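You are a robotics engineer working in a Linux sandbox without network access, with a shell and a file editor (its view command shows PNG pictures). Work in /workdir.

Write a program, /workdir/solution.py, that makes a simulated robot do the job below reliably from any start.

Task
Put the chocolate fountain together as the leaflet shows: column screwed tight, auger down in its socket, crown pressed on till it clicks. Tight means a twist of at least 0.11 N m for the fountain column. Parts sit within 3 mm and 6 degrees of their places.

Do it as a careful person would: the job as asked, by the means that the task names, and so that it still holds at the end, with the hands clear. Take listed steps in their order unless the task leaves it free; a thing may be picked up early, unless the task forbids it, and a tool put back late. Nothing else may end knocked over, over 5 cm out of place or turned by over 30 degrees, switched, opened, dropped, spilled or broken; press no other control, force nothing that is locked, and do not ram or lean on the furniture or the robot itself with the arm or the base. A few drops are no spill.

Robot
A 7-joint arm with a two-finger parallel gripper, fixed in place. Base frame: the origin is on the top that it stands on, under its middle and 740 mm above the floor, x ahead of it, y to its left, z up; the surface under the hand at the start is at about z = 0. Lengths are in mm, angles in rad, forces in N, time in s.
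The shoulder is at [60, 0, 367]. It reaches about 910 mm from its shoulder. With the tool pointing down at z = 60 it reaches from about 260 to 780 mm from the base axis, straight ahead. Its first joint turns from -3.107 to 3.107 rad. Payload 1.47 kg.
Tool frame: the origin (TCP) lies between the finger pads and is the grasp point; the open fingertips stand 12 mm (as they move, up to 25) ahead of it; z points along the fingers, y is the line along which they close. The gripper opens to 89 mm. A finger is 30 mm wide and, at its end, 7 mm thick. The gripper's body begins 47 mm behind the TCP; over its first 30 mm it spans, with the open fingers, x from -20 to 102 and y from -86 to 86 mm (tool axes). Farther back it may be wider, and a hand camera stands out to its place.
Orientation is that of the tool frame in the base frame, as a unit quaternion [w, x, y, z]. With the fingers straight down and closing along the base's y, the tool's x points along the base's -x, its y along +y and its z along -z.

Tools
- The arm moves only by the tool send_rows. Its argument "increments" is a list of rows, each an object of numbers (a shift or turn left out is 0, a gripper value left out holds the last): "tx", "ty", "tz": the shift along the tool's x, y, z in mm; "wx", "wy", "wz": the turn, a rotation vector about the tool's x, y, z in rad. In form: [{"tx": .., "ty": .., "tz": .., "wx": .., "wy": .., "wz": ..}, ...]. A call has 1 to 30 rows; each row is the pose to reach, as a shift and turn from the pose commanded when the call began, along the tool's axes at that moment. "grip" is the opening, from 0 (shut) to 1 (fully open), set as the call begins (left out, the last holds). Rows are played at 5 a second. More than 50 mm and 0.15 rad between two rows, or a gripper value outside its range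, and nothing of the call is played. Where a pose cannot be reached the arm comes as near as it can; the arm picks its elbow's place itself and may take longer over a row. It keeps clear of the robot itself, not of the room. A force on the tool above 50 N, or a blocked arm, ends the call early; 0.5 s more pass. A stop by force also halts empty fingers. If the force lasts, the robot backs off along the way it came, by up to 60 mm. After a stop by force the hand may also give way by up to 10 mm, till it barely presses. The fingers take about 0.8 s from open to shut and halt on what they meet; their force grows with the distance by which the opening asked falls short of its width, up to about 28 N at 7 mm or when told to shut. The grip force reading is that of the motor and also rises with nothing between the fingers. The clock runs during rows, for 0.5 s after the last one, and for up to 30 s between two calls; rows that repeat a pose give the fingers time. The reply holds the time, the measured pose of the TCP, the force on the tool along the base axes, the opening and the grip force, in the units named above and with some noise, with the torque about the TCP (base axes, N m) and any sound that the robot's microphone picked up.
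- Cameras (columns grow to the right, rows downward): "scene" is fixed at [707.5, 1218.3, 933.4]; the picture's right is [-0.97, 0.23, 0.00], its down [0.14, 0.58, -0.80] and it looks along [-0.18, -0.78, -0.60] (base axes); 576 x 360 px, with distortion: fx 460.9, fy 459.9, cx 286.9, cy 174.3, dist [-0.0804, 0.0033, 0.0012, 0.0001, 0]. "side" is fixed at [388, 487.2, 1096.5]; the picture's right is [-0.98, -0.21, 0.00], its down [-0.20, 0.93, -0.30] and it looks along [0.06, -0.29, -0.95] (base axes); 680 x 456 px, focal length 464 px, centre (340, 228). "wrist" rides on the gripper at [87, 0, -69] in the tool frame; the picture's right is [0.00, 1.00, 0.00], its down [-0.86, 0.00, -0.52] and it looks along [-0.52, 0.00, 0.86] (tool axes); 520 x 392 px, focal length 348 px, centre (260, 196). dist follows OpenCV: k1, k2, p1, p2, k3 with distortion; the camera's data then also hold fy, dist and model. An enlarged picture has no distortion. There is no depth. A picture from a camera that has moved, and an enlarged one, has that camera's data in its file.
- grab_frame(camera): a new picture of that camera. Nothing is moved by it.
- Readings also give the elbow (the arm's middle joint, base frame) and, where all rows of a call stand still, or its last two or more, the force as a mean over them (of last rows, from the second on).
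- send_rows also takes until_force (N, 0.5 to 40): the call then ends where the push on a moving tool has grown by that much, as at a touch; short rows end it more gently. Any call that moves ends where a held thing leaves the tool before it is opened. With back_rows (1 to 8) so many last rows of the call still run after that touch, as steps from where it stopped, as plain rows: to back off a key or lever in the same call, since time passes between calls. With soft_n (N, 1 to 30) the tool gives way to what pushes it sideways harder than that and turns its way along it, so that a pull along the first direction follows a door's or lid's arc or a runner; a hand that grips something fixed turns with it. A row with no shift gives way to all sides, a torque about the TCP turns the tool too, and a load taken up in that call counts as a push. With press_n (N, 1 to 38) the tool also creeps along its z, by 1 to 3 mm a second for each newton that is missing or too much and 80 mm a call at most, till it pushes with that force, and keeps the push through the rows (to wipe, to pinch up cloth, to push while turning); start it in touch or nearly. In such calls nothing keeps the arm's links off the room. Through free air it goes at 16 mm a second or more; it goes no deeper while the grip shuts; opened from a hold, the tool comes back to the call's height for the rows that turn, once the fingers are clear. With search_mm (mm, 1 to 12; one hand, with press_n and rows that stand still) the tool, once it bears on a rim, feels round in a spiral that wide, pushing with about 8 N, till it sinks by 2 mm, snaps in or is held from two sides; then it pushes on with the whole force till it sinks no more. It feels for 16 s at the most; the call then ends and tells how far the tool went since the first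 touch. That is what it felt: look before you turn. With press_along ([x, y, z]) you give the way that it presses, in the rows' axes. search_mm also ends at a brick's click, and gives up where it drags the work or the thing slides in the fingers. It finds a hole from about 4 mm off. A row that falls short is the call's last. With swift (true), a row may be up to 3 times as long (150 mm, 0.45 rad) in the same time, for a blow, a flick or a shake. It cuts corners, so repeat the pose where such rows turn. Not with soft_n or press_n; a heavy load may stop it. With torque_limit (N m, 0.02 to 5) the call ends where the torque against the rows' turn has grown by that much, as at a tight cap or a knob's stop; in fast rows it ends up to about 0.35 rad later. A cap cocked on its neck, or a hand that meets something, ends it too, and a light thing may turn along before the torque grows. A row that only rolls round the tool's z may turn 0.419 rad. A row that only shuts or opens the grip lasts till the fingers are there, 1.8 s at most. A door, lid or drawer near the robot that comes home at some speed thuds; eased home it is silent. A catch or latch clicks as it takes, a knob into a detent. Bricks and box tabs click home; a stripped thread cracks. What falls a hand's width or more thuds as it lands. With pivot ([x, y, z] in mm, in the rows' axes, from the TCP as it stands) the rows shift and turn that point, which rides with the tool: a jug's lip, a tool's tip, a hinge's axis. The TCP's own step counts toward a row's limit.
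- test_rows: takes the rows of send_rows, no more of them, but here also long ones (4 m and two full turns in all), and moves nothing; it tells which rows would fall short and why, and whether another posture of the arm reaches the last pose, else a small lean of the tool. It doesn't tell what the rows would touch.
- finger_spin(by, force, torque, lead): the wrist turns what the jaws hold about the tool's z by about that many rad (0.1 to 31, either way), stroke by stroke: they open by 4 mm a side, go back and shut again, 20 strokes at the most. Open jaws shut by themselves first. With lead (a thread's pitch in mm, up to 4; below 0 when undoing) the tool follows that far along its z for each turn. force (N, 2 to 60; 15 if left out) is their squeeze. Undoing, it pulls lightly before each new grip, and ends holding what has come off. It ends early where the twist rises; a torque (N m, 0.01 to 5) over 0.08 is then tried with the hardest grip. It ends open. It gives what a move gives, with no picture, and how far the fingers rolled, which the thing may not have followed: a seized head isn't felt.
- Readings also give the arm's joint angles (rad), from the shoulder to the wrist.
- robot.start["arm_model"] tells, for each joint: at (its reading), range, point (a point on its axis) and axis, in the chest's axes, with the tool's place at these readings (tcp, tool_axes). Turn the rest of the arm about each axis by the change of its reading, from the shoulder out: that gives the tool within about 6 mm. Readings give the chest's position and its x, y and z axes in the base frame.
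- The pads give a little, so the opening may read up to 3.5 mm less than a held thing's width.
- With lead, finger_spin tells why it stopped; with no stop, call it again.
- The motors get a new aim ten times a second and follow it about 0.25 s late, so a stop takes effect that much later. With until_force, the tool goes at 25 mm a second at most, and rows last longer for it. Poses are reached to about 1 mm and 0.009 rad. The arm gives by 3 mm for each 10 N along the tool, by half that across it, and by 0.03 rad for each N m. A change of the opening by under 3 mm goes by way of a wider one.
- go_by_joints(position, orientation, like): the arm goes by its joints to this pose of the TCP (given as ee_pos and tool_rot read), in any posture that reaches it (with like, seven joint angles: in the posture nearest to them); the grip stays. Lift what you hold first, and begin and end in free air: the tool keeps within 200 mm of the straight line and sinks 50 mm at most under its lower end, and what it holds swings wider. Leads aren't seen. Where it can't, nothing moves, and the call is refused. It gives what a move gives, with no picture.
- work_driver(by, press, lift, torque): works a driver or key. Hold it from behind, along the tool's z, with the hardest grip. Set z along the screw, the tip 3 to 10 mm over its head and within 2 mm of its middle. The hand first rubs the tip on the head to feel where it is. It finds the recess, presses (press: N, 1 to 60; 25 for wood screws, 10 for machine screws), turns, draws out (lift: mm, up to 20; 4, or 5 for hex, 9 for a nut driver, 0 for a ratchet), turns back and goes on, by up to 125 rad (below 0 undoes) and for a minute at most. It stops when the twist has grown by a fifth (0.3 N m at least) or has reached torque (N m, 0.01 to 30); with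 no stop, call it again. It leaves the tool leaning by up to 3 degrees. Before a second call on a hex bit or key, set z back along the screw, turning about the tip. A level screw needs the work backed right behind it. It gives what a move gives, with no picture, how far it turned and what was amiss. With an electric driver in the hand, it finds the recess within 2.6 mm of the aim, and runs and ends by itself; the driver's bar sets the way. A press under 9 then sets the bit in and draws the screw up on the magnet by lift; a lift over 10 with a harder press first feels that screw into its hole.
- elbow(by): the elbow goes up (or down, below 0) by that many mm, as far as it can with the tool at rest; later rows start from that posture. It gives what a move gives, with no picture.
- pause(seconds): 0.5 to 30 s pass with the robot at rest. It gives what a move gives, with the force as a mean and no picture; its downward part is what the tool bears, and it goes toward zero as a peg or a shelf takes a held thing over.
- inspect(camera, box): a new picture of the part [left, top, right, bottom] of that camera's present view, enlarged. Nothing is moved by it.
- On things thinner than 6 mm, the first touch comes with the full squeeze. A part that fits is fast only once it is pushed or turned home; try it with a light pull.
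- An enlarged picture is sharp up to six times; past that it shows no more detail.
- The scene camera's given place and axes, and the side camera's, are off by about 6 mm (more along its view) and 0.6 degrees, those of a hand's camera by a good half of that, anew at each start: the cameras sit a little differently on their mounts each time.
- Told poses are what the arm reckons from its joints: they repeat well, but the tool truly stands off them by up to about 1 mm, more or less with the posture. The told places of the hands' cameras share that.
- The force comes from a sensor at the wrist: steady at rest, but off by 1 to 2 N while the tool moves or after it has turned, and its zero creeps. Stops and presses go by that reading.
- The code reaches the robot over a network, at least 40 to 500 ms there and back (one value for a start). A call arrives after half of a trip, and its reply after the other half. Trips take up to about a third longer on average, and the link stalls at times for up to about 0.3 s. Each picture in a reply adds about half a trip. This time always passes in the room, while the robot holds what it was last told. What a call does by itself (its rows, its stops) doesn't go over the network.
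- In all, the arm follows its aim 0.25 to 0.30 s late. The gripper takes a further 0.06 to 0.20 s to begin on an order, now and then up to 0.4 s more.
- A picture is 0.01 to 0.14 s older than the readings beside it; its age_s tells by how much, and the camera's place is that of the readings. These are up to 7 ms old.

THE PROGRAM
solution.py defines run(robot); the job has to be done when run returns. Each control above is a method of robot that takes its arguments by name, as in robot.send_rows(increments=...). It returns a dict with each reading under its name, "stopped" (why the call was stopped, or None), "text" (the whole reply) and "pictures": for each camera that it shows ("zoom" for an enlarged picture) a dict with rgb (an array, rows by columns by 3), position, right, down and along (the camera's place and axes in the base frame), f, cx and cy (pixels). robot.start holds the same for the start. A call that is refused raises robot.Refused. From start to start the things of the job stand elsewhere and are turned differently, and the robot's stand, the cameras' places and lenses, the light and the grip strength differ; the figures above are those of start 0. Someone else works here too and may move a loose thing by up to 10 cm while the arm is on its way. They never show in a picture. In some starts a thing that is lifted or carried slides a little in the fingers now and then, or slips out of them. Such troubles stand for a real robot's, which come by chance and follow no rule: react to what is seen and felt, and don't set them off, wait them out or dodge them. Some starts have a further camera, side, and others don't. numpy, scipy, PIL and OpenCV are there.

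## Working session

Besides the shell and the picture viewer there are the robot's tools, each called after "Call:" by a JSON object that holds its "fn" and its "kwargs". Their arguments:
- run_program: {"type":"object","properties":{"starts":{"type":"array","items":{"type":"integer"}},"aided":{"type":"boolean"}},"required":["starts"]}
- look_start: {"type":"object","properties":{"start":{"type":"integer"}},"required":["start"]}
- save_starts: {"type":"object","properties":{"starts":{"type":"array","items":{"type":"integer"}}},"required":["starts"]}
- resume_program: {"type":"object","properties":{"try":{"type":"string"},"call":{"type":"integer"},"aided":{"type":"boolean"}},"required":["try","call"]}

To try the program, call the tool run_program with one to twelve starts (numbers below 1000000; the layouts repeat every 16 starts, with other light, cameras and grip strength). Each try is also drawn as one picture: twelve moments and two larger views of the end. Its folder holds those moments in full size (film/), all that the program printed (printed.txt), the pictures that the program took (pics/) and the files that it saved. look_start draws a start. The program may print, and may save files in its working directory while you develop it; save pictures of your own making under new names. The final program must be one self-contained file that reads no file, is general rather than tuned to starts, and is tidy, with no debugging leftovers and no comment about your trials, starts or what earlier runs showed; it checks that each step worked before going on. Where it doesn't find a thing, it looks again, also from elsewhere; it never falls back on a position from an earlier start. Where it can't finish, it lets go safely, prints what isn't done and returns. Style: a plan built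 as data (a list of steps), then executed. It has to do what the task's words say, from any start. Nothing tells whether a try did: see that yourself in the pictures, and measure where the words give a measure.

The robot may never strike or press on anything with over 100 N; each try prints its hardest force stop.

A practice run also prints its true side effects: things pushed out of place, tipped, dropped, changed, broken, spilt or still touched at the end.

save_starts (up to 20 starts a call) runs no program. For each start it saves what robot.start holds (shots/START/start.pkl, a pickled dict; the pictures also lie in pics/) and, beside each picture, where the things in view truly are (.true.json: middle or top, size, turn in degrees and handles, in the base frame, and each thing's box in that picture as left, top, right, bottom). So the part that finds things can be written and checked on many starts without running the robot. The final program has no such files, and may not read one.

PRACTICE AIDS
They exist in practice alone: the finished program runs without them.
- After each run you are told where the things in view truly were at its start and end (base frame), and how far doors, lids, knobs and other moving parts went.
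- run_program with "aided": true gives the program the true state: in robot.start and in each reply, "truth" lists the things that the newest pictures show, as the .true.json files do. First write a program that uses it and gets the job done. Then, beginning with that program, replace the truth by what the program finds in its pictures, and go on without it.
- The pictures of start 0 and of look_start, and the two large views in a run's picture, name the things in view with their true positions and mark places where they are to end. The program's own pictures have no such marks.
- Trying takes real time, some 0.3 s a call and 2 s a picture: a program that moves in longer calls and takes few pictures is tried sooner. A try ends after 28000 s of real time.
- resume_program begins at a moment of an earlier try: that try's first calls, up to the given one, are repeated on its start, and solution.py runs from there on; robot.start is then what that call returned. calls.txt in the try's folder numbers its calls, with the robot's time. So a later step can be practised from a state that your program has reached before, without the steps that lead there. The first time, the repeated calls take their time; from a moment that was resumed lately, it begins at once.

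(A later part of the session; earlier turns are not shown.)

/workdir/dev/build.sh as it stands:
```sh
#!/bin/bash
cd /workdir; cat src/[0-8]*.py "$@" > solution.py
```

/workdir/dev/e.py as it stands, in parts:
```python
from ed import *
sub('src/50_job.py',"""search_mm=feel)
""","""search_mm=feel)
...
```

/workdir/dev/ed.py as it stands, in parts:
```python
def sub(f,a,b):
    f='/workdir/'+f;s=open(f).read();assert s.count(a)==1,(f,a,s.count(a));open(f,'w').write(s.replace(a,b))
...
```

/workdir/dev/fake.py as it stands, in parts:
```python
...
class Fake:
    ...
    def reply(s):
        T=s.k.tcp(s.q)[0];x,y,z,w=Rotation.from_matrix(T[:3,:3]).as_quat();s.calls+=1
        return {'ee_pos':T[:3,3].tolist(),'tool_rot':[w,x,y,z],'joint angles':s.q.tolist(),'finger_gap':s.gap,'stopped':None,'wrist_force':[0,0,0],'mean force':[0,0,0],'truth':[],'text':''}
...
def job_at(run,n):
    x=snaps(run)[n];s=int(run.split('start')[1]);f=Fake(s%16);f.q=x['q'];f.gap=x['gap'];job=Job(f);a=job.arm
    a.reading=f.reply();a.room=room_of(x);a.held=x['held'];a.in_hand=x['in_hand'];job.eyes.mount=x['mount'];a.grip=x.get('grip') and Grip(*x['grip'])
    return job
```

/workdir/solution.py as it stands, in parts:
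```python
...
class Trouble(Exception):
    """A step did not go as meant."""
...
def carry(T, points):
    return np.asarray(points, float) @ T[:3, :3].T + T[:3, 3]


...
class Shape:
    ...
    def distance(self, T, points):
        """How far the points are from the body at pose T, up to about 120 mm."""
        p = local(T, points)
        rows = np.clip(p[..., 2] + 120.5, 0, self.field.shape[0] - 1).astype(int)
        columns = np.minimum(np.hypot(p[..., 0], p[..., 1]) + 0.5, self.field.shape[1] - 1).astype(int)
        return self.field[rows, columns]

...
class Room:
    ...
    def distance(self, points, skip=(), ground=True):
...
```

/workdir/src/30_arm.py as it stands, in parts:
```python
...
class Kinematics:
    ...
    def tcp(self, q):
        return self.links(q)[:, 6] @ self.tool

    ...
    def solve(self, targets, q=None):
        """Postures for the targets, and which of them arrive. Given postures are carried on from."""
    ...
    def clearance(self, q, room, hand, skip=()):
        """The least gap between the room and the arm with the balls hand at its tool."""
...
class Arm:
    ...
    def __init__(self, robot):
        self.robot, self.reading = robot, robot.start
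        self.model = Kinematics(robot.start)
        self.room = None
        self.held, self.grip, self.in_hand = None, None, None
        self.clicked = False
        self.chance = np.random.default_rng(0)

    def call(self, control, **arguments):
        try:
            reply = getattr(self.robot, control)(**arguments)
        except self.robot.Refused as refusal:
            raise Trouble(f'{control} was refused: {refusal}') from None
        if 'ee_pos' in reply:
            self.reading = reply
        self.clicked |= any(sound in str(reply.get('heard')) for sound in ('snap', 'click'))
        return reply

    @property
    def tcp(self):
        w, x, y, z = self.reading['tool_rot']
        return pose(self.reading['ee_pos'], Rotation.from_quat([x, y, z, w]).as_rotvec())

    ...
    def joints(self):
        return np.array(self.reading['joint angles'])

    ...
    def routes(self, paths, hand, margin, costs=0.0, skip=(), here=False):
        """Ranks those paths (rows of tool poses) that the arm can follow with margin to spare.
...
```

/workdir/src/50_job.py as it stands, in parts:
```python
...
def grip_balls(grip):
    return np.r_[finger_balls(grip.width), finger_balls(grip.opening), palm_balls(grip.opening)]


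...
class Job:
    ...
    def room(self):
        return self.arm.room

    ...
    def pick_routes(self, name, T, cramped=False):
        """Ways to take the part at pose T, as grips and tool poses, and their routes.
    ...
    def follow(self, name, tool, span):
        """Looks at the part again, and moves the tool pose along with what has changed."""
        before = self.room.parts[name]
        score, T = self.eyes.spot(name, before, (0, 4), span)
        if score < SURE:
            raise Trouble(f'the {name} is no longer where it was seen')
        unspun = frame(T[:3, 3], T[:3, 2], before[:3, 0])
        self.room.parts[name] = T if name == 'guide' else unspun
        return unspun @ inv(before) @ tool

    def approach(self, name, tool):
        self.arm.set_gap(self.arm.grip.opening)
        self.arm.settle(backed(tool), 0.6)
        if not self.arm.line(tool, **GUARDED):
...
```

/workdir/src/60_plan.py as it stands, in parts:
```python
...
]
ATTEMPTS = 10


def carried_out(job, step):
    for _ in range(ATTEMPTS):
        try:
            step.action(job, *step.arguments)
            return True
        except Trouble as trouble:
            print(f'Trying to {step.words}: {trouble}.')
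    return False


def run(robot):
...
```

```bash
cd /workdir && cat src/20_vision.py src/25_search.py
```

```text
# ---------------------------------------------------------------- seeing

Sight = namedtuple('Sight', 'score pose')


def best_of(sights):
    return max(sights, key=lambda sight: sight.score)


class View:
    """A picture, the pose of its camera, and what is known to stand in the way."""

    def __init__(self, rgb, camera, f, centre):
        self.rgb, self.camera, self.f, self.centre = rgb, camera, f, np.array(centre, float)
        self.size = np.array(rgb.shape[1::-1])
        self.free = np.ones(rgb.shape[:2], np.uint8)
        self.tint = 0.0
        self._gradient = self._responses = None

    @classmethod
    def of(cls, picture):
        camera = np.eye(4)
        camera[:3] = np.c_[picture['right'], picture['down'], picture['along'], picture['position']]
        rgb, f, centre = np.asarray(picture['rgb']), picture['f'], (picture['cx'] - 0.5, picture['cy'] - 0.5)
        if np.any(picture.get('dist', 0)):
            lens, ideal = (np.array([[f, 0, centre[0]], [0, fy, centre[1]], [0, 0, 1]])
                           for fy in (picture.get('fy', f), f))
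            rgb = cv2.undistort(rgb, lens, np.array(picture['dist'], float), None, ideal)
        return cls(rgb, camera, f, centre)

    @property
    def eye(self):
        return self.camera[:3, 3]

    def project(self, points):
        p = local(self.camera, points)
        return self.centre + self.f * p[..., :2] / np.maximum(p[..., 2:], 1.0)

    def ray(self, pixels):
        xy = (np.asarray(pixels, float) - self.centre) / self.f
        return xy @ self.camera[:3, :2].T + self.camera[:3, 2]

    def at_height(self, pixels, z):
        ray = self.ray(pixels)
        return self.eye + ray * (z - self.eye[2]) / np.minimum(ray[..., 2:], -1e-3)

    def pixel_size(self, point):
        return max(local(self.camera, point)[2], 20.0) / self.f

    def cover(self, points):
        """Marks the convex body with these corners as standing before the camera."""
        cv2.fillConvexPoly(self.free, cv2.convexHull(np.clip(self.project(points), -3e4, 3e4).astype(np.int32)), 0)

    def shows(self, pixels):
        inside = np.all((pixels > 2) & (pixels < self.size - 3), axis=-1)
        index = np.clip(pixels + 0.5, 0, self.size - 1).astype(int)
        return inside & (self.free[index[..., 1], index[..., 0]] > 0)

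    def reduced(self, factor):
        """The same view with pixels a whole number of times as large."""
        factor = max(1, int(round(factor)))
        w, h = self.size // factor
        small = View(cv2.resize(self.rgb[:h * factor, :w * factor], (w, h), interpolation=cv2.INTER_AREA),
                     self.camera, self.f / factor, (self.centre + 0.5) / factor - 0.5)
        small.free = self.free[:h * factor:factor, :w * factor:factor].copy()
        return small

    def gradient(self):
        """The colours' slopes along columns and rows, in units of a faint edge."""
        if self._gradient is None:
            image = cv2.GaussianBlur(np.log(self.rgb.astype(np.float32) + 25), (0, 0), 0.9)
            image += self.tint * (image - image.mean(2, keepdims=True))
            gx, gy = cv2.Sobel(image, cv2.CV_32F, 1, 0) / 8, cv2.Sobel(image, cv2.CV_32F, 0, 1) / 8
            faint = 0.008 + 3 * float(np.percentile(norm(gx[::3, ::3], axis=2), 30))
            self._gradient = gx / faint, gy / faint
        return self._gradient

    def responses(self):
        """For eight directions of an edge, how clearly one runs through each pixel."""
        if self._responses is None:
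            gx, gy = self.gradient()
            xx, xy, yy = (gx * gx).sum(2), (gx * gy).sum(2), (gy * gy).sum(2)
            across = np.array([np.sqrt(np.abs(np.sin(a) ** 2 * xx - np.sin(2 * a) * xy + np.cos(a) ** 2 * yy))
                               for a in around(8) / 2], np.float32)
            clear = np.maximum(across - 1.5 * np.roll(across, 4, axis=0), 0)
            clear /= clear + 1 + 0.5 * cv2.dilate(across.max(0), np.ones((5, 5), np.uint8))
            self._responses = 2.5 * np.array([c - cv2.GaussianBlur(c, (0, 0), 5) for c in clear]) * self.free
        return self._responses

    def outline(self, shape, T, step, others=()):
        """The shape's visible edge points, their pixels, directions in the picture, and weights."""
        points, tangents, weights = shape.edges(local(T, self.eye), step)
        world = carry(T, points)
        seen = np.ones(len(points), bool)
        sight_line = unit(shape.middle(T) - self.eye)
        for other, place in others:
            if norm(np.cross(other.middle(place) - self.eye, sight_line)) < other.reach + shape.reach:
                seen &= ~other.hides(local(place, world), local(place, self.eye))
        pixels = self.project(world)
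        along = unit(self.project(carry(T, points + 0.1 * tangents)) - pixels)
        return points[seen], pixels[seen], along[seen], weights[seen]

    def slide(self, shape, T, span, others=()):
        """How well the outline matches at each shift of up to span pixels."""
        step = max(3 * self.pixel_size(shape.middle(T)), shape.reach / 14)
        _, pixels, along, weights = self.outline(shape, T, step, others)
        total = weights.sum() + 8
        near = np.all((pixels > -span) & (pixels < self.size - 1 + span), axis=1)
        if not near.any():
            return np.zeros((2 * span + 1,) * 2, np.float32)
        index = np.round(pixels[near]).astype(int)
        low, high = index.min(0) - span, index.max(0) + span + 1
        before, after = np.maximum(-low, 0), np.maximum(high - self.size, 0)
        patch = np.pad(self.responses()[:, max(low[1], 0):high[1], max(low[0], 0):high[0]],
                       ((0, 0), (before[1], after[1]), (before[0], after[0])))
        direction = np.round(np.arctan2(along[near, 1], along[near, 0]) * 8 / np.pi).astype(int) % 8
        index -= low + span
        windows = sliding_window_view(patch, (2 * span + 1,) * 2, axis=(1, 2))[direction, index[:, 1], index[:, 0]]
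        return np.einsum('n,nij->ij', (weights[near] / total).astype(np.float32), windows)

    def edges_near(self, pixels, normals, span):
        """Offsets and strengths of the four clearest edges along each normal."""
        offsets = np.arange(-span - 1, span + 2)
        grid = (pixels[:, None] + offsets[:, None] * normals[:, None]).astype(np.float32)
        gx, gy = (cv2.remap(g, grid, None, cv2.INTER_CUBIC) for g in self.gradient())
        nx, ny = normals[:, None, :1], normals[:, None, 1:]
        across, lengthwise = norm(gx * nx + gy * ny, axis=2), norm(gx * ny - gy * nx, axis=2)
        left, mid, right = across[:, :-2], across[:, 1:-1], across[:, 2:]
        clear = np.maximum(mid - 2 * lengthwise[:, 1:-1] - 0.3, 0) * ((mid >= left) & (mid > right))
        exact = offsets[1:-1] + np.clip(0.5 * (right - left) / (2 * mid - left - right + 1e-9), -0.5, 0.5)
        best = np.argsort(-clear, axis=1)[:, :4]
        clear = np.take_along_axis(clear, best, 1)
        return np.take_along_axis(exact, best, 1), clear / (clear + 0.6)


class Trace:
    """The edges of one view that lie near a shape's outline."""

    def __init__(self, view, shape, T, span_mm, others=()):
        self.view, self.scale = view, view.pixel_size(shape.middle(T))
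        step = max(2 * self.scale, shape.reach / 50)
        points, pixels, along, weights = view.outline(shape, T, step, others)
        shown = view.shows(pixels)
        self.points, self.pixels, self.weights = points[shown], pixels[shown], weights[shown]
        self.normals = along[shown, ::-1] * [1, -1]
        self.offsets = self.strengths = np.zeros((0, 4))
        if shown.any():
            self.offsets, self.strengths = view.edges_near(self.pixels, self.normals, int(span_mm / self.scale) + 2)

    def misses(self, world, blur):
        """For each point, how many pixels off its edge lies and how surely it has one."""
        moved = ((self.view.project(world) - self.pixels) * self.normals).sum(1)
        miss = self.offsets - moved[:, None]
        pull = self.strengths * np.exp(-0.5 * (miss / max(blur / self.scale, 0.7)) ** 2)
        total = pull.sum(1)
        return (pull * miss).sum(1) / (total + 1e-9), self.weights * total / (total + 0.25), pull.max(1, initial=0)

    def support(self, T):
        return self.weights @ self.misses(carry(T, self.points), 0.3)[2]


def refine(views, shape, T, others=(), blur=1.5, slack=(30, 30, 30, 0.5, 0.5, 0.5), expected=None):
    """Draws the pose T onto the pictures' edges.

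    slack: how far the shape's middle may shift from the expected pose, and the shape turn,
    along the base axes. The score is the share of the outline that the pictures bear out.
    """
    expected = T if expected is None else expected
    stiffness = np.diag(1 / np.square(slack))
    traces = []
    for blur in [b for b in (blur, blur / 2, blur / 4) if b > 0.3] + [0.2]:
        traces = [Trace(view, shape, T, 2.5 * blur, others) for view in views]
        for _ in range(5):
            middle = shape.middle(T)
            A = stiffness.copy()
            b = stiffness @ np.r_[shape.middle(expected) - middle, turn_of(expected @ inv(T))]
            if not shape.spin_period:
                A[3:, 3:] += 1e8 * np.outer(T[:3, 2], T[:3, 2])
            for trace in traces:
                world = carry(T, trace.points)
                miss, weight, _ = trace.misses(world, blur)
                p = local(trace.view.camera, world)
                slope = np.c_[trace.normals, -(trace.normals * p[:, :2]).sum(1) / p[:, 2]] * trace.view.f / p[:, 2:]
                slope = slope @ trace.view.camera[:3, :3].T
                J = np.c_[slope, np.cross(world - middle, slope)]
                weight = weight * 40 / (trace.weights.sum() + 40) / max(blur / trace.scale, 0.5) ** 2
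                A += J.T @ (J * weight[:, None])
                b += J.T @ (weight * miss)
            change = np.linalg.solve(A, b)
            T = shifted(turned(T, change[3:], middle), change[:3])
    return Sight(sum(t.support(T) for t in traces) / (sum(t.weights.sum() for t in traces) + 15), T)


def match(view, shape, guesses, span_mm, others=(), level=True, keep=4, **how):
    """The best fit that begins at one of the guessed poses, shifted by up to span_mm.

    level: the shift keeps the height, else the distance from the camera.
    """
    scale = view.pixel_size(shape.middle(guesses[0]))
    coarse = view.reduced(np.clip(shape.reach / 55, 0.6, 1.3) / scale)
    span = int(span_mm / coarse.pixel_size(shape.middle(guesses[0]))) + 1
    found = []
    for T in guesses:
        _, score, _, at = cv2.minMaxLoc(coarse.slide(shape, T, span, others))
        middle = shape.middle(T)
        pixel = coarse.project(middle) + at - span
        spot = (coarse.at_height(pixel, middle[2]) if level
                else coarse.eye + coarse.ray(pixel) * local(coarse.camera, middle)[2])
        found.append(Sight(score, shifted(T, spot - middle)))
    found.sort(key=lambda sight: -sight.score)
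    return best_of(refine([view], shape, T, others, **how) for _, T in found[:keep])


def calibrate(views, fits, shape, mount):
    """The camera's mount and the shape's pose that agree with its fits in all the views.

    Also gives by how many mm the worst view is still off.
    """
    tools, edges = [view.camera @ inv(mount) for view in views], []
    for view, T in zip(views, fits):
        trace = Trace(view, shape, T, 0.5)
        edges.append((trace, *trace.misses(carry(T, trace.points), 0.2)[:2]))

    def misses(x):
        camera, T = mount @ pose(x[:3], x[3:6]), fits[0] @ pose(x[6:9], (*x[9:], 0))
        for tool, (trace, miss, weight) in zip(tools, edges):
            trace.view.camera = tool @ camera
            moved = ((trace.view.project(carry(T, trace.points)) - trace.pixels) * trace.normals).sum(1)
            yield (moved - miss) * trace.scale * np.sqrt(weight / weight.sum())

    x = least_squares(lambda x: np.concatenate([*misses(x), x[:3] / 30, x[3:6] / 0.05]), np.zeros(11),
                      x_scale=[1] * 3 + [0.004] * 3 + [1] * 3 + [0.01] * 2).x
    return mount @ pose(x[:3], x[3:6]), fits[0] @ pose(x[6:9], (*x[9:], 0)), max(map(norm, misses(x)))


# ---------------------------------------------------------------- searching whole pictures

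SEARCH_CELL = 80
ON_THE_BENCH = (30, 30, 0.1, 1e-3, 1e-3, 0.05)


def find_board(views):
    """The red board's rough pose, with its y axis pointing away from the robot, or None."""
    cell = 10.0
    xs, ys = np.arange(-400, 1400, cell), np.arange(-1100, 1100, cell)
    grid = np.dstack([*np.meshgrid(xs, ys), np.full((len(ys), len(xs)), BOARD_TOP)])
    red = np.zeros(grid.shape[:2], np.float32)
    for view in views:
        redness = np.log(cv2.blur(view.rgb, (3, 3)) + 8.0).astype(np.float32) @ np.float32([1, -2, 1])
        mask = np.clip((redness - np.median(redness) - 0.3) / 0.25, 0, 1)
        red = np.maximum(red, cv2.remap(mask, view.project(grid).astype(np.float32), None, cv2.INTER_LINEAR))
    offsets = np.dstack(np.meshgrid(*[np.arange(-45, 46) * cell] * 2))
    best = Sight(0.3, None)
    for angle in np.radians(np.arange(0, 180, 1.5)):
        beyond = (np.abs(offsets @ pose(turn=angle * Z)[:2, :2]) - BOARD_HALF).max(2)
        inside = np.clip(0.5 - beyond / cell, 0, 1)
        border = np.clip(5.5 - beyond / cell, 0, 1) - inside
        kernel = inside / inside.sum() - 0.5 * border / border.sum()
        _, score, _, (column, row) = cv2.minMaxLoc(cv2.filter2D(red, -1, kernel, borderType=cv2.BORDER_CONSTANT))
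        if score > best.score:
            best = Sight(score, pose((xs[column], ys[row], 0), angle * Z))
    if best.pose is not None and local(best.pose, np.zeros(3))[1] > 0:
        return best.pose @ pose(turn=np.pi * Z)
    return best.pose


def find_leaflet(views, board):
    """The pose of the leaflet that stands behind the board, or None."""
    shape, best = SHAPES['leaflet'], Sight(0.0, None)
    for x in range(-420, 421, 60):
        T = board @ pose((x, 180, 0))
        view = max(views, key=lambda view: view.shows(view.project(carry(T, shape.fins))).sum())
        guesses = [T @ pose(turn=angle * Z) for angle in np.radians(np.arange(-6, 7))]
        T = match(view, shape, guesses, 45, keep=2, slack=ON_THE_BENCH, blur=3).pose
        T = refine(views, shape, T, slack=ON_THE_BENCH, blur=3).pose
        traces = [Trace(view, shape, T, 3) for view in views]
        beyond_chance = sum(trace.support(T) - 0.22 * trace.weights.sum() for trace in traces)
        if beyond_chance > best.score:
            best = Sight(beyond_chance, T)
    return best.pose


def find_name_plate(view, room):
    """The base's pose, turned to suit its dark name plate. The score is the share of the plate that shows."""
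    base, width = room.parts['base'], 61
    belt = carry(base, [[(79.2 - 0.19 * h) * heading(angle) + h * Z for angle in around(360)] for h in range(20, 33, 2)])
    seen = view.shows(view.project(belt)).all(0)
    for shape, T in room.others():
        seen &= ~shape.hides(local(T, belt[-1]), local(T, view.eye))
    seen &= (unit(belt[0] - base[:3, 3]) * unit((view.eye - belt[0]) * [1, 1, 0])).sum(1) > 0.2
    if not seen.any():
        return Sight(0.0, base)
    grey = np.log(cv2.blur(view.rgb.mean(2), (3, 3)) + 10)
    light = cv2.remap(grey, view.project(belt).astype(np.float32), None, cv2.INTER_LINEAR).mean(0)
    bare = grey_closing(np.where(seen, light, light[seen].max()), width + 10, mode='wrap')
    dark = seen * np.clip((bare - light - 0.55) / 0.25, -1, 1)
    scores = sum(np.roll(dark, step - width // 2) for step in range(width)) / width
    return Sight(scores.max(), base @ pose(turn=np.radians(scores.argmax() + 90) * Z))


def attitudes(shape, T, tilts, fineness=1.0):
    """The pose T with the shape's axis tipped every way by these degrees; a lying rod also end for end."""
    step = 7.0 / fineness / shape.reach
    spins = around(int(shape.spin_period * shape.radius * fineness / 7) + 1) * shape.spin_period / (2 * np.pi)
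    if abs(T[2, 2]) < 0.2 and shape.height > 100:
        tilts = [*tilts, *(180 - tilt for tilt in tilts)]
    return [turned(T @ pose(turn=spin * Z), tilt * T[:3, :3] @ heading(way), shape.middle(T))
            for tilt in np.radians(tilts) for way in around(int(2 * np.pi * np.sin(tilt) / step) + 1)
            for spin in spins]


def resting(shape, T, floor):
    """The pose T, raised or lowered till the shape touches that height."""
    r, h = shape.hull.T
    return shifted(T, (floor - np.min(T[2, 3] + h * T[2, 2] - r * norm(T[:2, 2]))) * Z)


def unexplained(view, factor, room, name, top):
    """A reduced view that shows the bench up to that height, less the known things but the named one."""
    view = view.reduced(factor)
    view.tint, before = 1.5, view.free
    view.free = np.ones_like(before)
    bench = carry(room.board, corners(*np.linspace(20 - TABLE_HALF, TABLE_HALF - 20, 12).T, (0, top)))
    view.cover(bench[local(view.camera, bench)[:, 2] > 50])
    view.free = before * (1 - view.free)
    for shape, T in room.others(name):
        view.cover(part_balls(shape, T)[:, :3])
    view.cover(corners(*np.transpose(STAND)))
    view.cover(carry(room.leaflet, SHAPES['leaflet'].fins.reshape(-1, 3)))
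    for edge in SHAPES['board'].fins:
        view.cover(carry(room.board, (edge[:, None] + corners((-4, 4), (-4, 4), (-BOARD_TOP, 0))).reshape(-1, 3)))
    return view


def search(views, name, tilts, spots, room):
    """Where around the spots the part may rest at one of the tilts, the likeliest places first."""
    shape, found = room.shapes[name], []
    rough = SHAPES['lying auger'] if name == 'auger' and min(tilts) else shape
    turns = attitudes(rough, pose(), tilts, 0.7 if rough is shape else 1.5)
    top = 2 * shape.middle(resting(shape, turns[0], 0))[2]
    fine, coarse = ([unexplained(view, factor, room, name, top * (top > 60)) for view in views]
                    for factor in (1, 1 + (shape.reach > 80 and rough is shape)))
    for spot in spots:
        probes = spot + corners(*[(-SEARCH_CELL, 0, SEARCH_CELL)] * 2, (0, top))
        shown = [view.shows(view.project(probes)).mean() - degrees_between(view.eye - spot, Z) / 200 for view in views]
        for index in [i for i in np.argsort(shown)[-2:] if shown[i] > max(max(shown) - 0.25, 0)]:
            view = coarse[index]
            for T in turns:
                T = resting(shape, shifted(T, spot), room.ground(spot))
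                middle = shape.middle(T)
                span = int(0.65 * SEARCH_CELL / view.pixel_size(middle)) + 1
                _, score, _, at = cv2.minMaxLoc(view.slide(rough, T, span))
                T = shifted(T, view.at_height(view.project(middle) + at - span, middle[2]) - middle)
                found.append((score, T, index))
    found.sort(key=lambda item: -item[0])
    places, sights, apart = [], [], max(15, shape.reach / 2.5)
    for _, T, index in found:
        middle = shape.middle(T)
        if len(sights) < 12 and all(norm(middle - place) > apart for place in places) and not room.taken(middle, name):
            places.append(middle)
            slack = (30, 30, 2, 0.2, 0.2, 0.5)
            T = match(fine[index], shape, attitudes(shape, T, PARTS[name].tilts), apart, keep=2, slack=slack).pose
            score, T = refine(fine, shape, T, blur=3, slack=slack)
            shown = sum(view.shows(view.outline(shape, T, 5)[1]).mean() for view in fine)
            sights.append(Sight(score * min(shown, 1) ** 0.5, T))
    return sorted(sights, key=lambda sight: -sight.score)
```

```bash
cd /workdir && cat runs/*/log.txt | grep -o "send_rows [a-zA-Z][^[]*\|go_by_joints [a-zA-Z][^[]*" | sed 's/[0-9.]\+/N/g' | sort | uniq -c | sort -rn | head -30
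```

```text
    241 send_rows stopped in row N: TOUCH None 
     89 send_rows stopped in row N: the force on the tool changed by as much as was asked; the commanded pose now lies on the row's line, as far along as the tool got None 
     42 send_rows stopped in row N: it sank and bears again, or is held from two sides; the commanded pose is now the measured one None 
     25 send_rows stopped in row N: TOUCH snap 
     24 send_rows None None 
     11 send_rows stopped in row N: it sank and bears again, or is held from two sides None 
      9 send_rows stopped in row N: the held thing left the tool None 
      5 send_rows stopped in row N: the held thing left the tool thud 
      5 go_by_joints the force on the tool passed its limit at N N (the readings are from after the stop) None 
      4 go_by_joints the held thing left the tool None 
      2 send_rows stopped in row N: it sank and bears again, or is held from two sides snap 
      2 go_by_joints was refused: it found no way there; nothing moved
      1 send_rows stopped in row N: the held thing left the tool thud, thud 
      1 send_rows None thud 
      1 go_by_joints None thud 
```

```bash
cd /workdir/dev && cat ed.py && cat > e1.py <<'EOF'
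from ed import *
sub('src/30_arm.py', """        self.clicked = False
        self.chance""", """        self.clicked, self.knocks = False, 0
        self.chance""")
sub('src/30_arm.py', """        self.clicked |= any(sound in str(reply.get('heard')) for sound in ('snap', 'click'))
""", """        self.clicked |= any(sound in str(reply.get('heard')) for sound in ('snap', 'click'))
        self.knocks += any(cause in str(reply.get('stopped')) for cause in ('passed its limit', 'blocked'))
""")
sub('src/60_plan.py', """ATTEMPTS = 10
""", """ATTEMPTS, MOST_KNOCKS = 10, 2
""")
sub('src/60_plan.py', """            print(f'Trying to {step.words}: {trouble}.')
""", """            print(f'Trying to {step.words}: {trouble}.')
        if job.arm.knocks >= MOST_KNOCKS:
            break
""")
sub('src/50_job.py', """        self.room.parts[name] = T if name == 'guide' else unspun
        return unspun @ inv(before) @ tool
""", """        self.room.parts[name] = T if name == 'guide' else unspun
        tool = unspun @ inv(before) @ tool
        if not self.arm.routes([[tool]], grip_balls(self.arm.grip), -1, skip=(name,), here=True):
            raise Trouble(f'the {name} has to be approached another way')
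        return tool
""")
EOF
python3 e1.py && ./build.sh dev/x_log.py && python3 -c "import ast;ast.parse(open('/workdir/solution.py').read())"
```

```text
def sub(f,a,b):
    f='/workdir/'+f;s=open(f).read();assert s.count(a)==1,(f,a,s.count(a));open(f,'w').write(s.replace(a,b))
def between(f,a,b,new):
    f='/workdir/'+f;s=open(f).read();assert s.count(a)==1,(f,a,s.count(a));i=s.index(a);j=s.index(b,i+1) if b else len(s);open(f,'w').write(s[:i]+new+s[j:])
```

Call:
{"fn": "run_program", "kwargs": {"starts": [150,160,161,162,163,164,165,167]}}

```text
start 150: the program ran to its end; ended at 1010 s after 514 calls; force stops 0; side effects: none; picture: runs/031_start150/film.png
truly, at the start (base frame, mm): fountain base middle [456.0, 163.0, 58.0], turned 135.0 degrees; fountain auger middle [692.0, 236.0, 110.0], turned -133.0 degrees; large fountain tier middle [666.0, 477.0, 26.0], turned -93.0 degrees; medium fountain tier middle [532.0, -86.0, 21.0], turned -82.0 degrees; small fountain tier middle [617.0, 50.0, 23.0], turned -20.0 degrees; auger guide middle [341.0, 28.0, 26.0], turned 150.0 degrees; fountain column middle [181.0, 207.0, 22.0], turned -132.0 degrees; fountain crown middle [511.0, 405.0, 15.0], turned 100.0 degrees; red work board middle [525.0, 167.0, 20.0], turned -133.0 degrees
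truly, at the end (base frame, mm): fountain base middle [455.0, 163.0, 58.0], turned 134.0 degrees; fountain auger middle [455.0, 163.0, 170.0], turned -166.0 degrees; large fountain tier middle [456.0, 163.0, 136.0], turned 58.0 degrees; medium fountain tier middle [456.0, 163.0, 170.0], turned -133.0 degrees; small fountain tier middle [455.0, 163.0, 203.0], turned -32.0 degrees; auger guide middle [454.0, 164.0, 268.0], turned -164.0 degrees; fountain column middle [455.0, 163.0, 159.0], turned -14.0 degrees; fountain crown middle [455.0, 163.0, 244.0], turned 82.0 degrees; red work board middle [525.0, 167.0, 20.0], turned -133.0 degrees
Trying to set the column on the base: the column has to be put down and gripped anew.
The fountain is put together.

start 160: the program ran to its end; ended at 773 s after 471 calls; force stops 0; side effects: none; picture: runs/031_start160/film.png
truly, at the start (base frame, mm): fountain base middle [445.0, 120.0, 58.0], turned -135.0 degrees; fountain auger middle [633.0, 166.0, 110.0], turned -135.0 degrees; large fountain tier middle [653.0, 402.0, 28.0], turned -40.0 degrees; medium fountain tier middle [542.0, -22.0, 25.0], turned 135.0 degrees; small fountain tier middle [219.0, 75.0, 22.0], turned 138.0 degrees; auger guide middle [244.0, -108.0, 26.0], turned -91.0 degrees; fountain column middle [332.0, -136.0, 93.0], turned 27.0 degrees; fountain crown middle [458.0, 320.0, 20.0], turned -69.0 degrees
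truly, at the end (base frame, mm): fountain base middle [445.0, 120.0, 58.0], turned -135.0 degrees; fountain auger middle [445.0, 120.0, 170.0], turned -135.0 degrees; large fountain tier middle [445.0, 121.0, 136.0], turned 50.0 degrees; medium fountain tier middle [446.0, 121.0, 170.0], turned -75.0 degrees; small fountain tier middle [445.0, 120.0, 203.0], turned 123.0 degrees; auger guide middle [445.0, 120.0, 268.0], turned -15.0 degrees; fountain column middle [445.0, 120.0, 159.0], turned 105.0 degrees; fountain crown middle [445.0, 120.0, 244.0], turned -143.0 degrees
The fountain is put together.

start 161: the program ran to its end; ended at 1005 s after 635 calls; force stops 0; side effects: none; picture: runs/031_start161/film.png
truly, at the start (base frame, mm): fountain base middle [415.0, -191.0, 58.0], turned -88.0 degrees; fountain auger middle [590.0, -324.0, 110.0], turned -179.0 degrees; large fountain tier middle [677.0, -219.0, 28.0], turned 92.0 degrees; medium fountain tier middle [129.0, -280.0, 26.0], turned 167.0 degrees; small fountain tier middle [239.0, -126.0, 24.0], turned 79.0 degrees; auger guide middle [262.0, -313.0, 26.0], turned -145.0 degrees; fountain column middle [412.0, -376.0, 93.0], turned 32.0 degrees; fountain crown middle [703.0, -340.0, 25.0], turned 89.0 degrees
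truly, at the end (base frame, mm): fountain base middle [414.0, -192.0, 58.0], turned -89.0 degrees; fountain auger middle [414.0, -192.0, 170.0], turned -86.0 degrees; large fountain tier middle [414.0, -191.0, 136.0], turned -13.0 degrees; medium fountain tier middle [414.0, -192.0, 170.0], turned -146.0 degrees; small fountain tier middle [414.0, -192.0, 203.0], turned 127.0 degrees; auger guide middle [414.0, -192.0, 268.0], turned -90.0 degrees; fountain column middle [414.0, -192.0, 159.0], turned 32.0 degrees; fountain crown middle [414.0, -192.0, 244.0], turned -132.0 degrees; red work board middle [423.0, -253.0, 20.0], turned -179.0 degrees
Trying to lower the auger into its socket: the auger slipped out of the fingers.
Trying to put on the small tier: the small tier slipped out of the fingers.
Trying to set the crown on the column: the crown slipped out of the fingers.
Trying to put on the auger guide: the guide is no longer where it was seen.
The fountain is put together.

start 162: the program ran to its end; ended at 1075 s after 532 calls; force stops 0; side effects: none; picture: runs/031_start162/film.png
truly, at the start (base frame, mm): fountain base middle [516.0, -120.0, 58.0], turned -45.0 degrees; fountain auger middle [470.0, 67.0, 110.0], turned -45.0 degrees; large fountain tier middle [317.0, 136.0, 28.0], turned -148.0 degrees; medium fountain tier middle [842.0, -269.0, 25.0], turned 139.0 degrees; small fountain tier middle [670.0, -225.0, 24.0], turned 15.0 degrees; auger guide middle [834.0, -122.0, 16.0], turned 85.0 degrees; fountain column middle [468.0, -443.0, 23.0], turned -46.0 degrees; fountain crown middle [226.0, -3.0, 23.0], turned 110.0 degrees; red work board middle [534.0, -102.0, 20.0], turned -45.0 degrees; chocolate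 fountain leaflet middle [509.0, 297.0, 133.0], turned -45.0 degrees
truly, at the end (base frame, mm): fountain base middle [516.0, -120.0, 58.0], turned -45.0 degrees; fountain auger middle [516.0, -120.0, 170.0], turned -47.0 degrees; large fountain tier middle [517.0, -120.0, 136.0], turned 136.0 degrees; medium fountain tier middle [517.0, -120.0, 170.0], turned -117.0 degrees; small fountain tier middle [516.0, -120.0, 203.0], turned -31.0 degrees; auger guide middle [834.0, -122.0, 16.0], turned 85.0 degrees; fountain column middle [516.0, -120.0, 159.0], turned -178.0 degrees; fountain crown middle [516.0, -120.0, 244.0], turned 46.0 degrees; red work board middle [534.0, -102.0, 20.0], turned -45.0 degrees
Trying to put on the auger guide: the guide has to be approached another way.
Trying to put on the auger guide: the guide has to be approached another way.
Trying to put on the auger guide: the guide has to be approached another way.
Trying to put on the auger guide: the guide has to be approached another way.
Trying to put on the auger guide: the guide has to be approached another way.
Trying to put on the auger guide: the guide has to be approached another way.
Trying to put on the auger guide: the guide has to be approached another way.
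Trying to put on the auger guide: the guide has to be approached another way.
Trying to put on the auger guide: the guide has to be approached another way.
Trying to put on the auger guide: the guide has to be approached another way.
Not done: put on the auger guide

start 163: the program ran to its end; ended at 844 s after 467 calls; force stops 0; side effects: none; picture: runs/031_start163/film.png
truly, at the start (base frame, mm): fountain base middle [450.0, -230.0, 58.0], turned 180.0 degrees; fountain auger middle [615.0, -330.0, 110.0], turned 180.0 degrees; large fountain tier middle [765.0, -296.0, 28.0], turned 43.0 degrees; medium fountain tier middle [67.0, -314.0, 22.0], turned -54.0 degrees; small fountain tier middle [244.0, -338.0, 24.0], turned 126.0 degrees; auger guide middle [367.0, -51.0, 16.0], turned -150.0 degrees; fountain column middle [379.0, -538.0, 22.0], turned 174.0 degrees; fountain crown middle [624.0, -137.0, 25.0], turned -160.0 degrees; red work board middle [450.0, -255.0, 20.0], turned 180.0 degrees
truly, at the end (base frame, mm): fountain base middle [450.0, -230.0, 58.0], turned 180.0 degrees; fountain auger middle [450.0, -230.0, 170.0], turned 179.0 degrees; large fountain tier middle [450.0, -230.0, 136.0], turned -62.0 degrees; medium fountain tier middle [450.0, -230.0, 170.0], turned -10.0 degrees; small fountain tier middle [450.0, -231.0, 203.0], turned 125.0 degrees; auger guide middle [449.0, -230.0, 268.0], turned 178.0 degrees; fountain column middle [450.0, -230.0, 159.0], turned -165.0 degrees; fountain crown middle [450.0, -230.0, 244.0], turned 154.0 degrees
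The fountain is put together.

start 164: the program ran to its end; ended at 820 s after 482 calls; force stops 0; side effects: none; picture: runs/031_start164/film.png
truly, at the start (base frame, mm): fountain base middle [400.0, -230.0, 58.0], turned 180.0 degrees; fountain auger middle [565.0, -330.0, 110.0], turned 180.0 degrees; large fountain tier middle [704.0, -184.0, 28.0], turned -146.0 degrees; medium fountain tier middle [202.0, -339.0, 26.0], turned 95.0 degrees; small fountain tier middle [59.0, -349.0, 24.0], turned 112.0 degrees; auger guide middle [169.0, -239.0, 26.0], turned -96.0 degrees; fountain column middle [454.0, -374.0, 93.0], turned 159.0 degrees; fountain crown middle [239.0, -145.0, 25.0], turned -118.0 degrees; red work board middle [400.0, -255.0, 20.0], turned 180.0 degrees
truly, at the end (base frame, mm): fountain base middle [400.0, -230.0, 58.0], turned 180.0 degrees; fountain auger middle [400.0, -230.0, 170.0], turned 180.0 degrees; large fountain tier middle [400.0, -230.0, 136.0], turned 94.0 degrees; medium fountain tier middle [400.0, -230.0, 170.0], turned 95.0 degrees; small fountain tier middle [400.0, -230.0, 203.0], turned -173.0 degrees; auger guide middle [400.0, -229.0, 268.0], turned -59.0 degrees; fountain column middle [400.0, -230.0, 159.0], turned 174.0 degrees; fountain crown middle [400.0, -230.0, 244.0], turned -74.0 degrees; red work board middle [400.0, -255.0, 20.0], turned 180.0 degrees
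The fountain is put together.

start 165: the program ran to its end; ended at 734 s after 448 calls; force stops 0; side effects: none; picture: runs/031_start165/film.png
truly, at the start (base frame, mm): fountain base middle [350.0, 280.0, 58.0], turned 0.0 degrees; fountain auger middle [185.0, 380.0, 110.0], turned 0.0 degrees; large fountain tier middle [78.0, 378.0, 28.0], turned 157.0 degrees; medium fountain tier middle [641.0, 471.0, 22.0], turned -71.0 degrees; small fountain tier middle [672.0, 297.0, 24.0], turned -98.0 degrees; auger guide middle [394.0, 494.0, 16.0], turned -136.0 degrees; fountain column middle [529.0, 438.0, 93.0], turned 105.0 degrees; fountain crown middle [314.0, 128.0, 15.0], turned 2.0 degrees; red work board middle [350.0, 305.0, 20.0], turned 0.0 degrees
truly, at the end (base frame, mm): fountain base middle [350.0, 280.0, 58.0], turned 0.0 degrees; fountain auger middle [351.0, 280.0, 170.0], turned -1.0 degrees; large fountain tier middle [350.0, 280.0, 136.0], turned 171.0 degrees; medium fountain tier middle [350.0, 280.0, 170.0], turned 138.0 degrees; small fountain tier middle [350.0, 280.0, 203.0], turned -85.0 degrees; auger guide middle [351.0, 280.0, 268.0], turned -120.0 degrees; fountain column middle [350.0, 280.0, 159.0], turned -178.0 degrees; fountain crown middle [350.0, 280.0, 244.0], turned -14.0 degrees; red work board middle [350.0, 305.0, 20.0], turned 0.0 degrees
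The fountain is put together.

start 167: the program ran to its end; ended at 871 s after 521 calls; force stops 0; side effects: none; picture: runs/031_start167/film.png
truly, at the start (base frame, mm): fountain base middle [395.0, -284.0, 58.0], turned -180.0 degrees; fountain auger middle [560.0, -383.0, 110.0], turned -180.0 degrees; large fountain tier middle [726.0, -331.0, 28.0], turned -147.0 degrees; medium fountain tier middle [105.0, -458.0, 24.0], turned 19.0 degrees; small fountain tier middle [306.0, -59.0, 14.0], turned 66.0 degrees; auger guide middle [57.0, -298.0, 26.0], turned 13.0 degrees; fountain column middle [458.0, -597.0, 23.0], turned 175.0 degrees; fountain crown middle [484.0, -142.0, 15.0], turned 14.0 degrees
truly, at the end (base frame, mm): fountain base middle [393.0, -285.0, 58.0], turned 177.0 degrees; fountain auger middle [392.0, -285.0, 170.0], turned 177.0 degrees; large fountain tier middle [392.0, -285.0, 136.0], turned 45.0 degrees; medium fountain tier middle [392.0, -285.0, 170.0], turned 141.0 degrees; small fountain tier middle [392.0, -286.0, 203.0], turned 43.0 degrees; auger guide middle [391.0, -286.0, 268.0], turned 57.0 degrees; fountain column middle [393.0, -285.0, 159.0], turned 139.0 degrees; fountain crown middle [393.0, -285.0, 244.0], turned -18.0 degrees
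Trying to put on the small tier: the small tier slipped out of the fingers.
Trying to put on the small tier: the small tier slipped out of the fingers.
The fountain is put together.
```

```bash
cd /workdir && sed -n '/== put on the auger guide/,$p' runs/031_start162/log.txt | cut -c1-200 | head -30
```

```text
 851.4 == put on the auger guide call 413
 856.7  plate#97 [ 516.4 -119.8   10.1] ax[-0.2 -0.1] t0.2 yaw-46
 861.8  spot#98 guide 0.74 [ 834.  -122.1   15.3] ax[ 0.1 -0.1] t0.2 yaw25 d [-0.9  0.7  0.7]
 867.4  spot#99 guide 0.81 [ 834.4 -121.8   15.7] ax[ 0.2 -0.1] t0.3 yaw25 d [0.4 0.3 0.3]
 879.5  spot#100 guide 0.72 [ 834.4 -122.1   15.5] ax[ 0.4 -0. ] t0.4 yaw25 d [ 0.  -0.3 -0.2]
 886.0 !! pick the guide has to be approached another way
 892.5  plate#101 [ 516.4 -119.8   10.1] ax[-0.2 -0.1] t0.2 yaw-45
 897.4  spot#102 guide 0.75 [ 834.4 -122.4   16. ] ax[-0. -0.] t0.0 yaw25 d [-0.  -0.3  0.5]
 903.0  spot#103 guide 0.81 [ 834.5 -122.2   16.1] ax[0.3 0. ] t0.3 yaw25 d [0.1 0.1 0.1]
 903.0 !! pick the guide has to be approached another way
 908.3  plate#104 [ 516.4 -119.8   10.1] ax[-0.2 -0.1] t0.2 yaw-45
 914.0  spot#105 guide 0.75 [ 833.8 -122.7   16.1] ax[ 0.1 -0. ] t0.1 yaw25 d [-0.7 -0.4  0.1]
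 920.3  spot#106 guide 0.82 [ 834.5 -122.3   16.2] ax[ 0.2 -0. ] t0.2 yaw25 d [0.7 0.3 0. ]
 929.6  spot#107 guide 0.73 [ 834.3 -122.3   15.7] ax[ 0.5 -0. ] t0.5 yaw25 d [-0.2 -0.  -0.5]
 935.9 !! pick the guide has to be approached another way
 942.3  plate#108 [ 516.4 -119.8   10.1] ax[-0.2 -0.1] t0.2 yaw-45
 947.2  spot#109 guide 0.75 [ 834.  -122.5   15.9] ax[0.  0.1] t0.1 yaw25 d [-0.3 -0.1  0.2]
 952.8  spot#110 guide 0.81 [ 834.6 -122.3   16.1] ax[0.2 0. ] t0.2 yaw25 d [0.6 0.1 0.2]
 952.8 !! pick the guide has to be approached another way
 958.2  plate#111 [ 516.4 -119.8   10.1] ax[-0.2 -0.1] t0.2 yaw-45
 963.0  spot#112 guide 0.76 [ 833.7 -122.9   16.2] ax[0.1 0. ] t0.1 yaw25 d [-0.9 -0.5  0.1]
 968.6  spot#113 guide 0.81 [ 834.3 -122.1   16.2] ax[ 0.2 -0.1] t0.3 yaw25 d [0.6 0.8 0.1]
 980.4  spot#114 guide 0.71 [ 834.3 -122.    15.6] ax[ 0.4 -0. ] t0.4 yaw25 d [ 0.   0.1 -0.6]
 987.0 !! pick the guide has to be approached another way
 993.5  plate#115 [ 516.4 -119.8   10.1] ax[-0.2 -0.1] t0.2 yaw-45
 999.2  spot#116 guide 0.75 [ 833.8 -122.4   15.8] ax[ 0.1 -0. ] t0.1 yaw25 d [-0.5 -0.4  0.2]
1004.6  spot#117 guide 0.81 [ 834.8 -122.3   16. ] ax[ 0.2 -0. ] t0.2 yaw25 d [1.  0.2 0.2]
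1004.6 !! pick the guide has to be approached another way
1010.6  plate#118 [ 516.4 -119.8   10.1] ax[-0.2 -0.1] t0.2 yaw-45
1015.5  spot#119 guide 0.74 [ 833.5 -122.5   16.1] ax[0.2 0. ] t0.2 yaw25 d [-1.3 -0.2  0. ]
```

```bash
cd /workdir/dev && cat fake.py | head -60; cat > t21.py <<'EOF'
from fake import *
job=job_at('031_start162',103)
T=job.room.parts['guide']
ways,routes=job.pick_routes('guide',T)
arm=job.arm
for r in routes[:4]:
    g,G=ways[r.index]
    q,ok=arm.model.solve(G[None],r.joints[None])
    print(round(r.cost,2),q.round(2),ok,arm.model.clearance(q,job.room,grip_balls(g),('guide',)),norm((inv(arm.model.tcp(q)[0])@G)[:3,3]))
EOF
python3 t21.py
```

```text
from lib import *
class Fake:
    class Refused(Exception):pass
    def __init__(s,n):
        s.start=pickle.load(open(f'/workdir/shots/{n}/start.pkl','rb'));s.k=Kinematics(s.start);s.q=np.array(s.start['joint angles']);s.gap=89.;s.width=0;s.calls=0
        s.start.update(s.reply())
    def reply(s):
        T=s.k.tcp(s.q)[0];x,y,z,w=Rotation.from_matrix(T[:3,:3]).as_quat();s.calls+=1
        return {'ee_pos':T[:3,3].tolist(),'tool_rot':[w,x,y,z],'joint angles':s.q.tolist(),'finger_gap':s.gap,'stopped':None,'wrist_force':[0,0,0],'mean force':[0,0,0],'truth':[],'text':''}
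    def go_by_joints(s,position,orientation,like): s.q=np.array(like);return s.reply()
    def pause(s,seconds): return s.reply()
    def grab_frame(s,camera): return s.reply()
    def send_rows(s,increments,grip=None,**k):
        if grip is not None:s.gap=max(grip*89,s.width if grip==0 else 0)
        T0=s.k.tcp(s.q)[0]
        for r in increments:
            T=T0@pose([r.get(a,0) for a in('tx','ty','tz')],[r.get(a,0) for a in('wx','wy','wz')])
            q,ok=s.k.solve(T[None],s.q[None]);s.q=q[0]
        return s.reply()
def why(arm,paths,hand,skip=()):
    paths=np.array(paths);q=None
    for k in range(paths.shape[1]):
        q,ok=arm.model.solve(paths[:,k],q);g=arm.model.clearance(q,arm.room,hand,skip)
        print(k,' '.join('%3d'%x if o else '  -' for x,o in zip(g,ok)))
    return q
def job_at(run,n):
    x=snaps(run)[n];s=int(run.split('start')[1]);f=Fake(s%16);f.q=x['q'];f.gap=x['gap'];job=Job(f);a=job.arm
    a.reading=f.reply();a.room=room_of(x);a.held=x['held'];a.in_hand=x['in_hand'];job.eyes.mount=x['mount'];a.grip=x.get('grip') and Grip(*x['grip'])
    return job
2.43 [[-0.1   1.45 -0.07  0.62 -0.15  0.77  0.61]] [ True] [14.4] 6.119355300539372e-05
2.51 [[-0.1   1.46 -0.07  0.62 -0.15  0.77 -2.53]] [ True] [14.4] 6.487663058735038e-05
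2.55 [[ 0.1   1.29 -0.38  1.15 -0.4   0.17  1.09]] [ True] [14.54] 5.703635904233548e-12
2.57 [[ 0.1   1.29 -0.38  1.15 -0.4   0.18 -2.05]] [ True] [14.54] 5.470274663484397e-12
```

```bash
cd /workdir/dev && cat > e1.py <<'EOF'
from ed import *
sub('src/50_job.py', """        tool = unspun @ inv(before) @ tool
        if not self.arm.routes([[tool]], grip_balls(self.arm.grip), -1, skip=(name,), here=True):
""", """        tool, balls = unspun @ inv(before) @ tool, grip_balls(self.arm.grip)
        if np.any(self.room.distance(carry(tool, balls[:, :3]), (name,)) < balls[:, 3] - 2):
""")
EOF
python3 e1.py && ./build.sh dev/x_log.py && python3 -c "import ast;ast.parse(open('/workdir/solution.py').read())"
```

```text
(no output)
```

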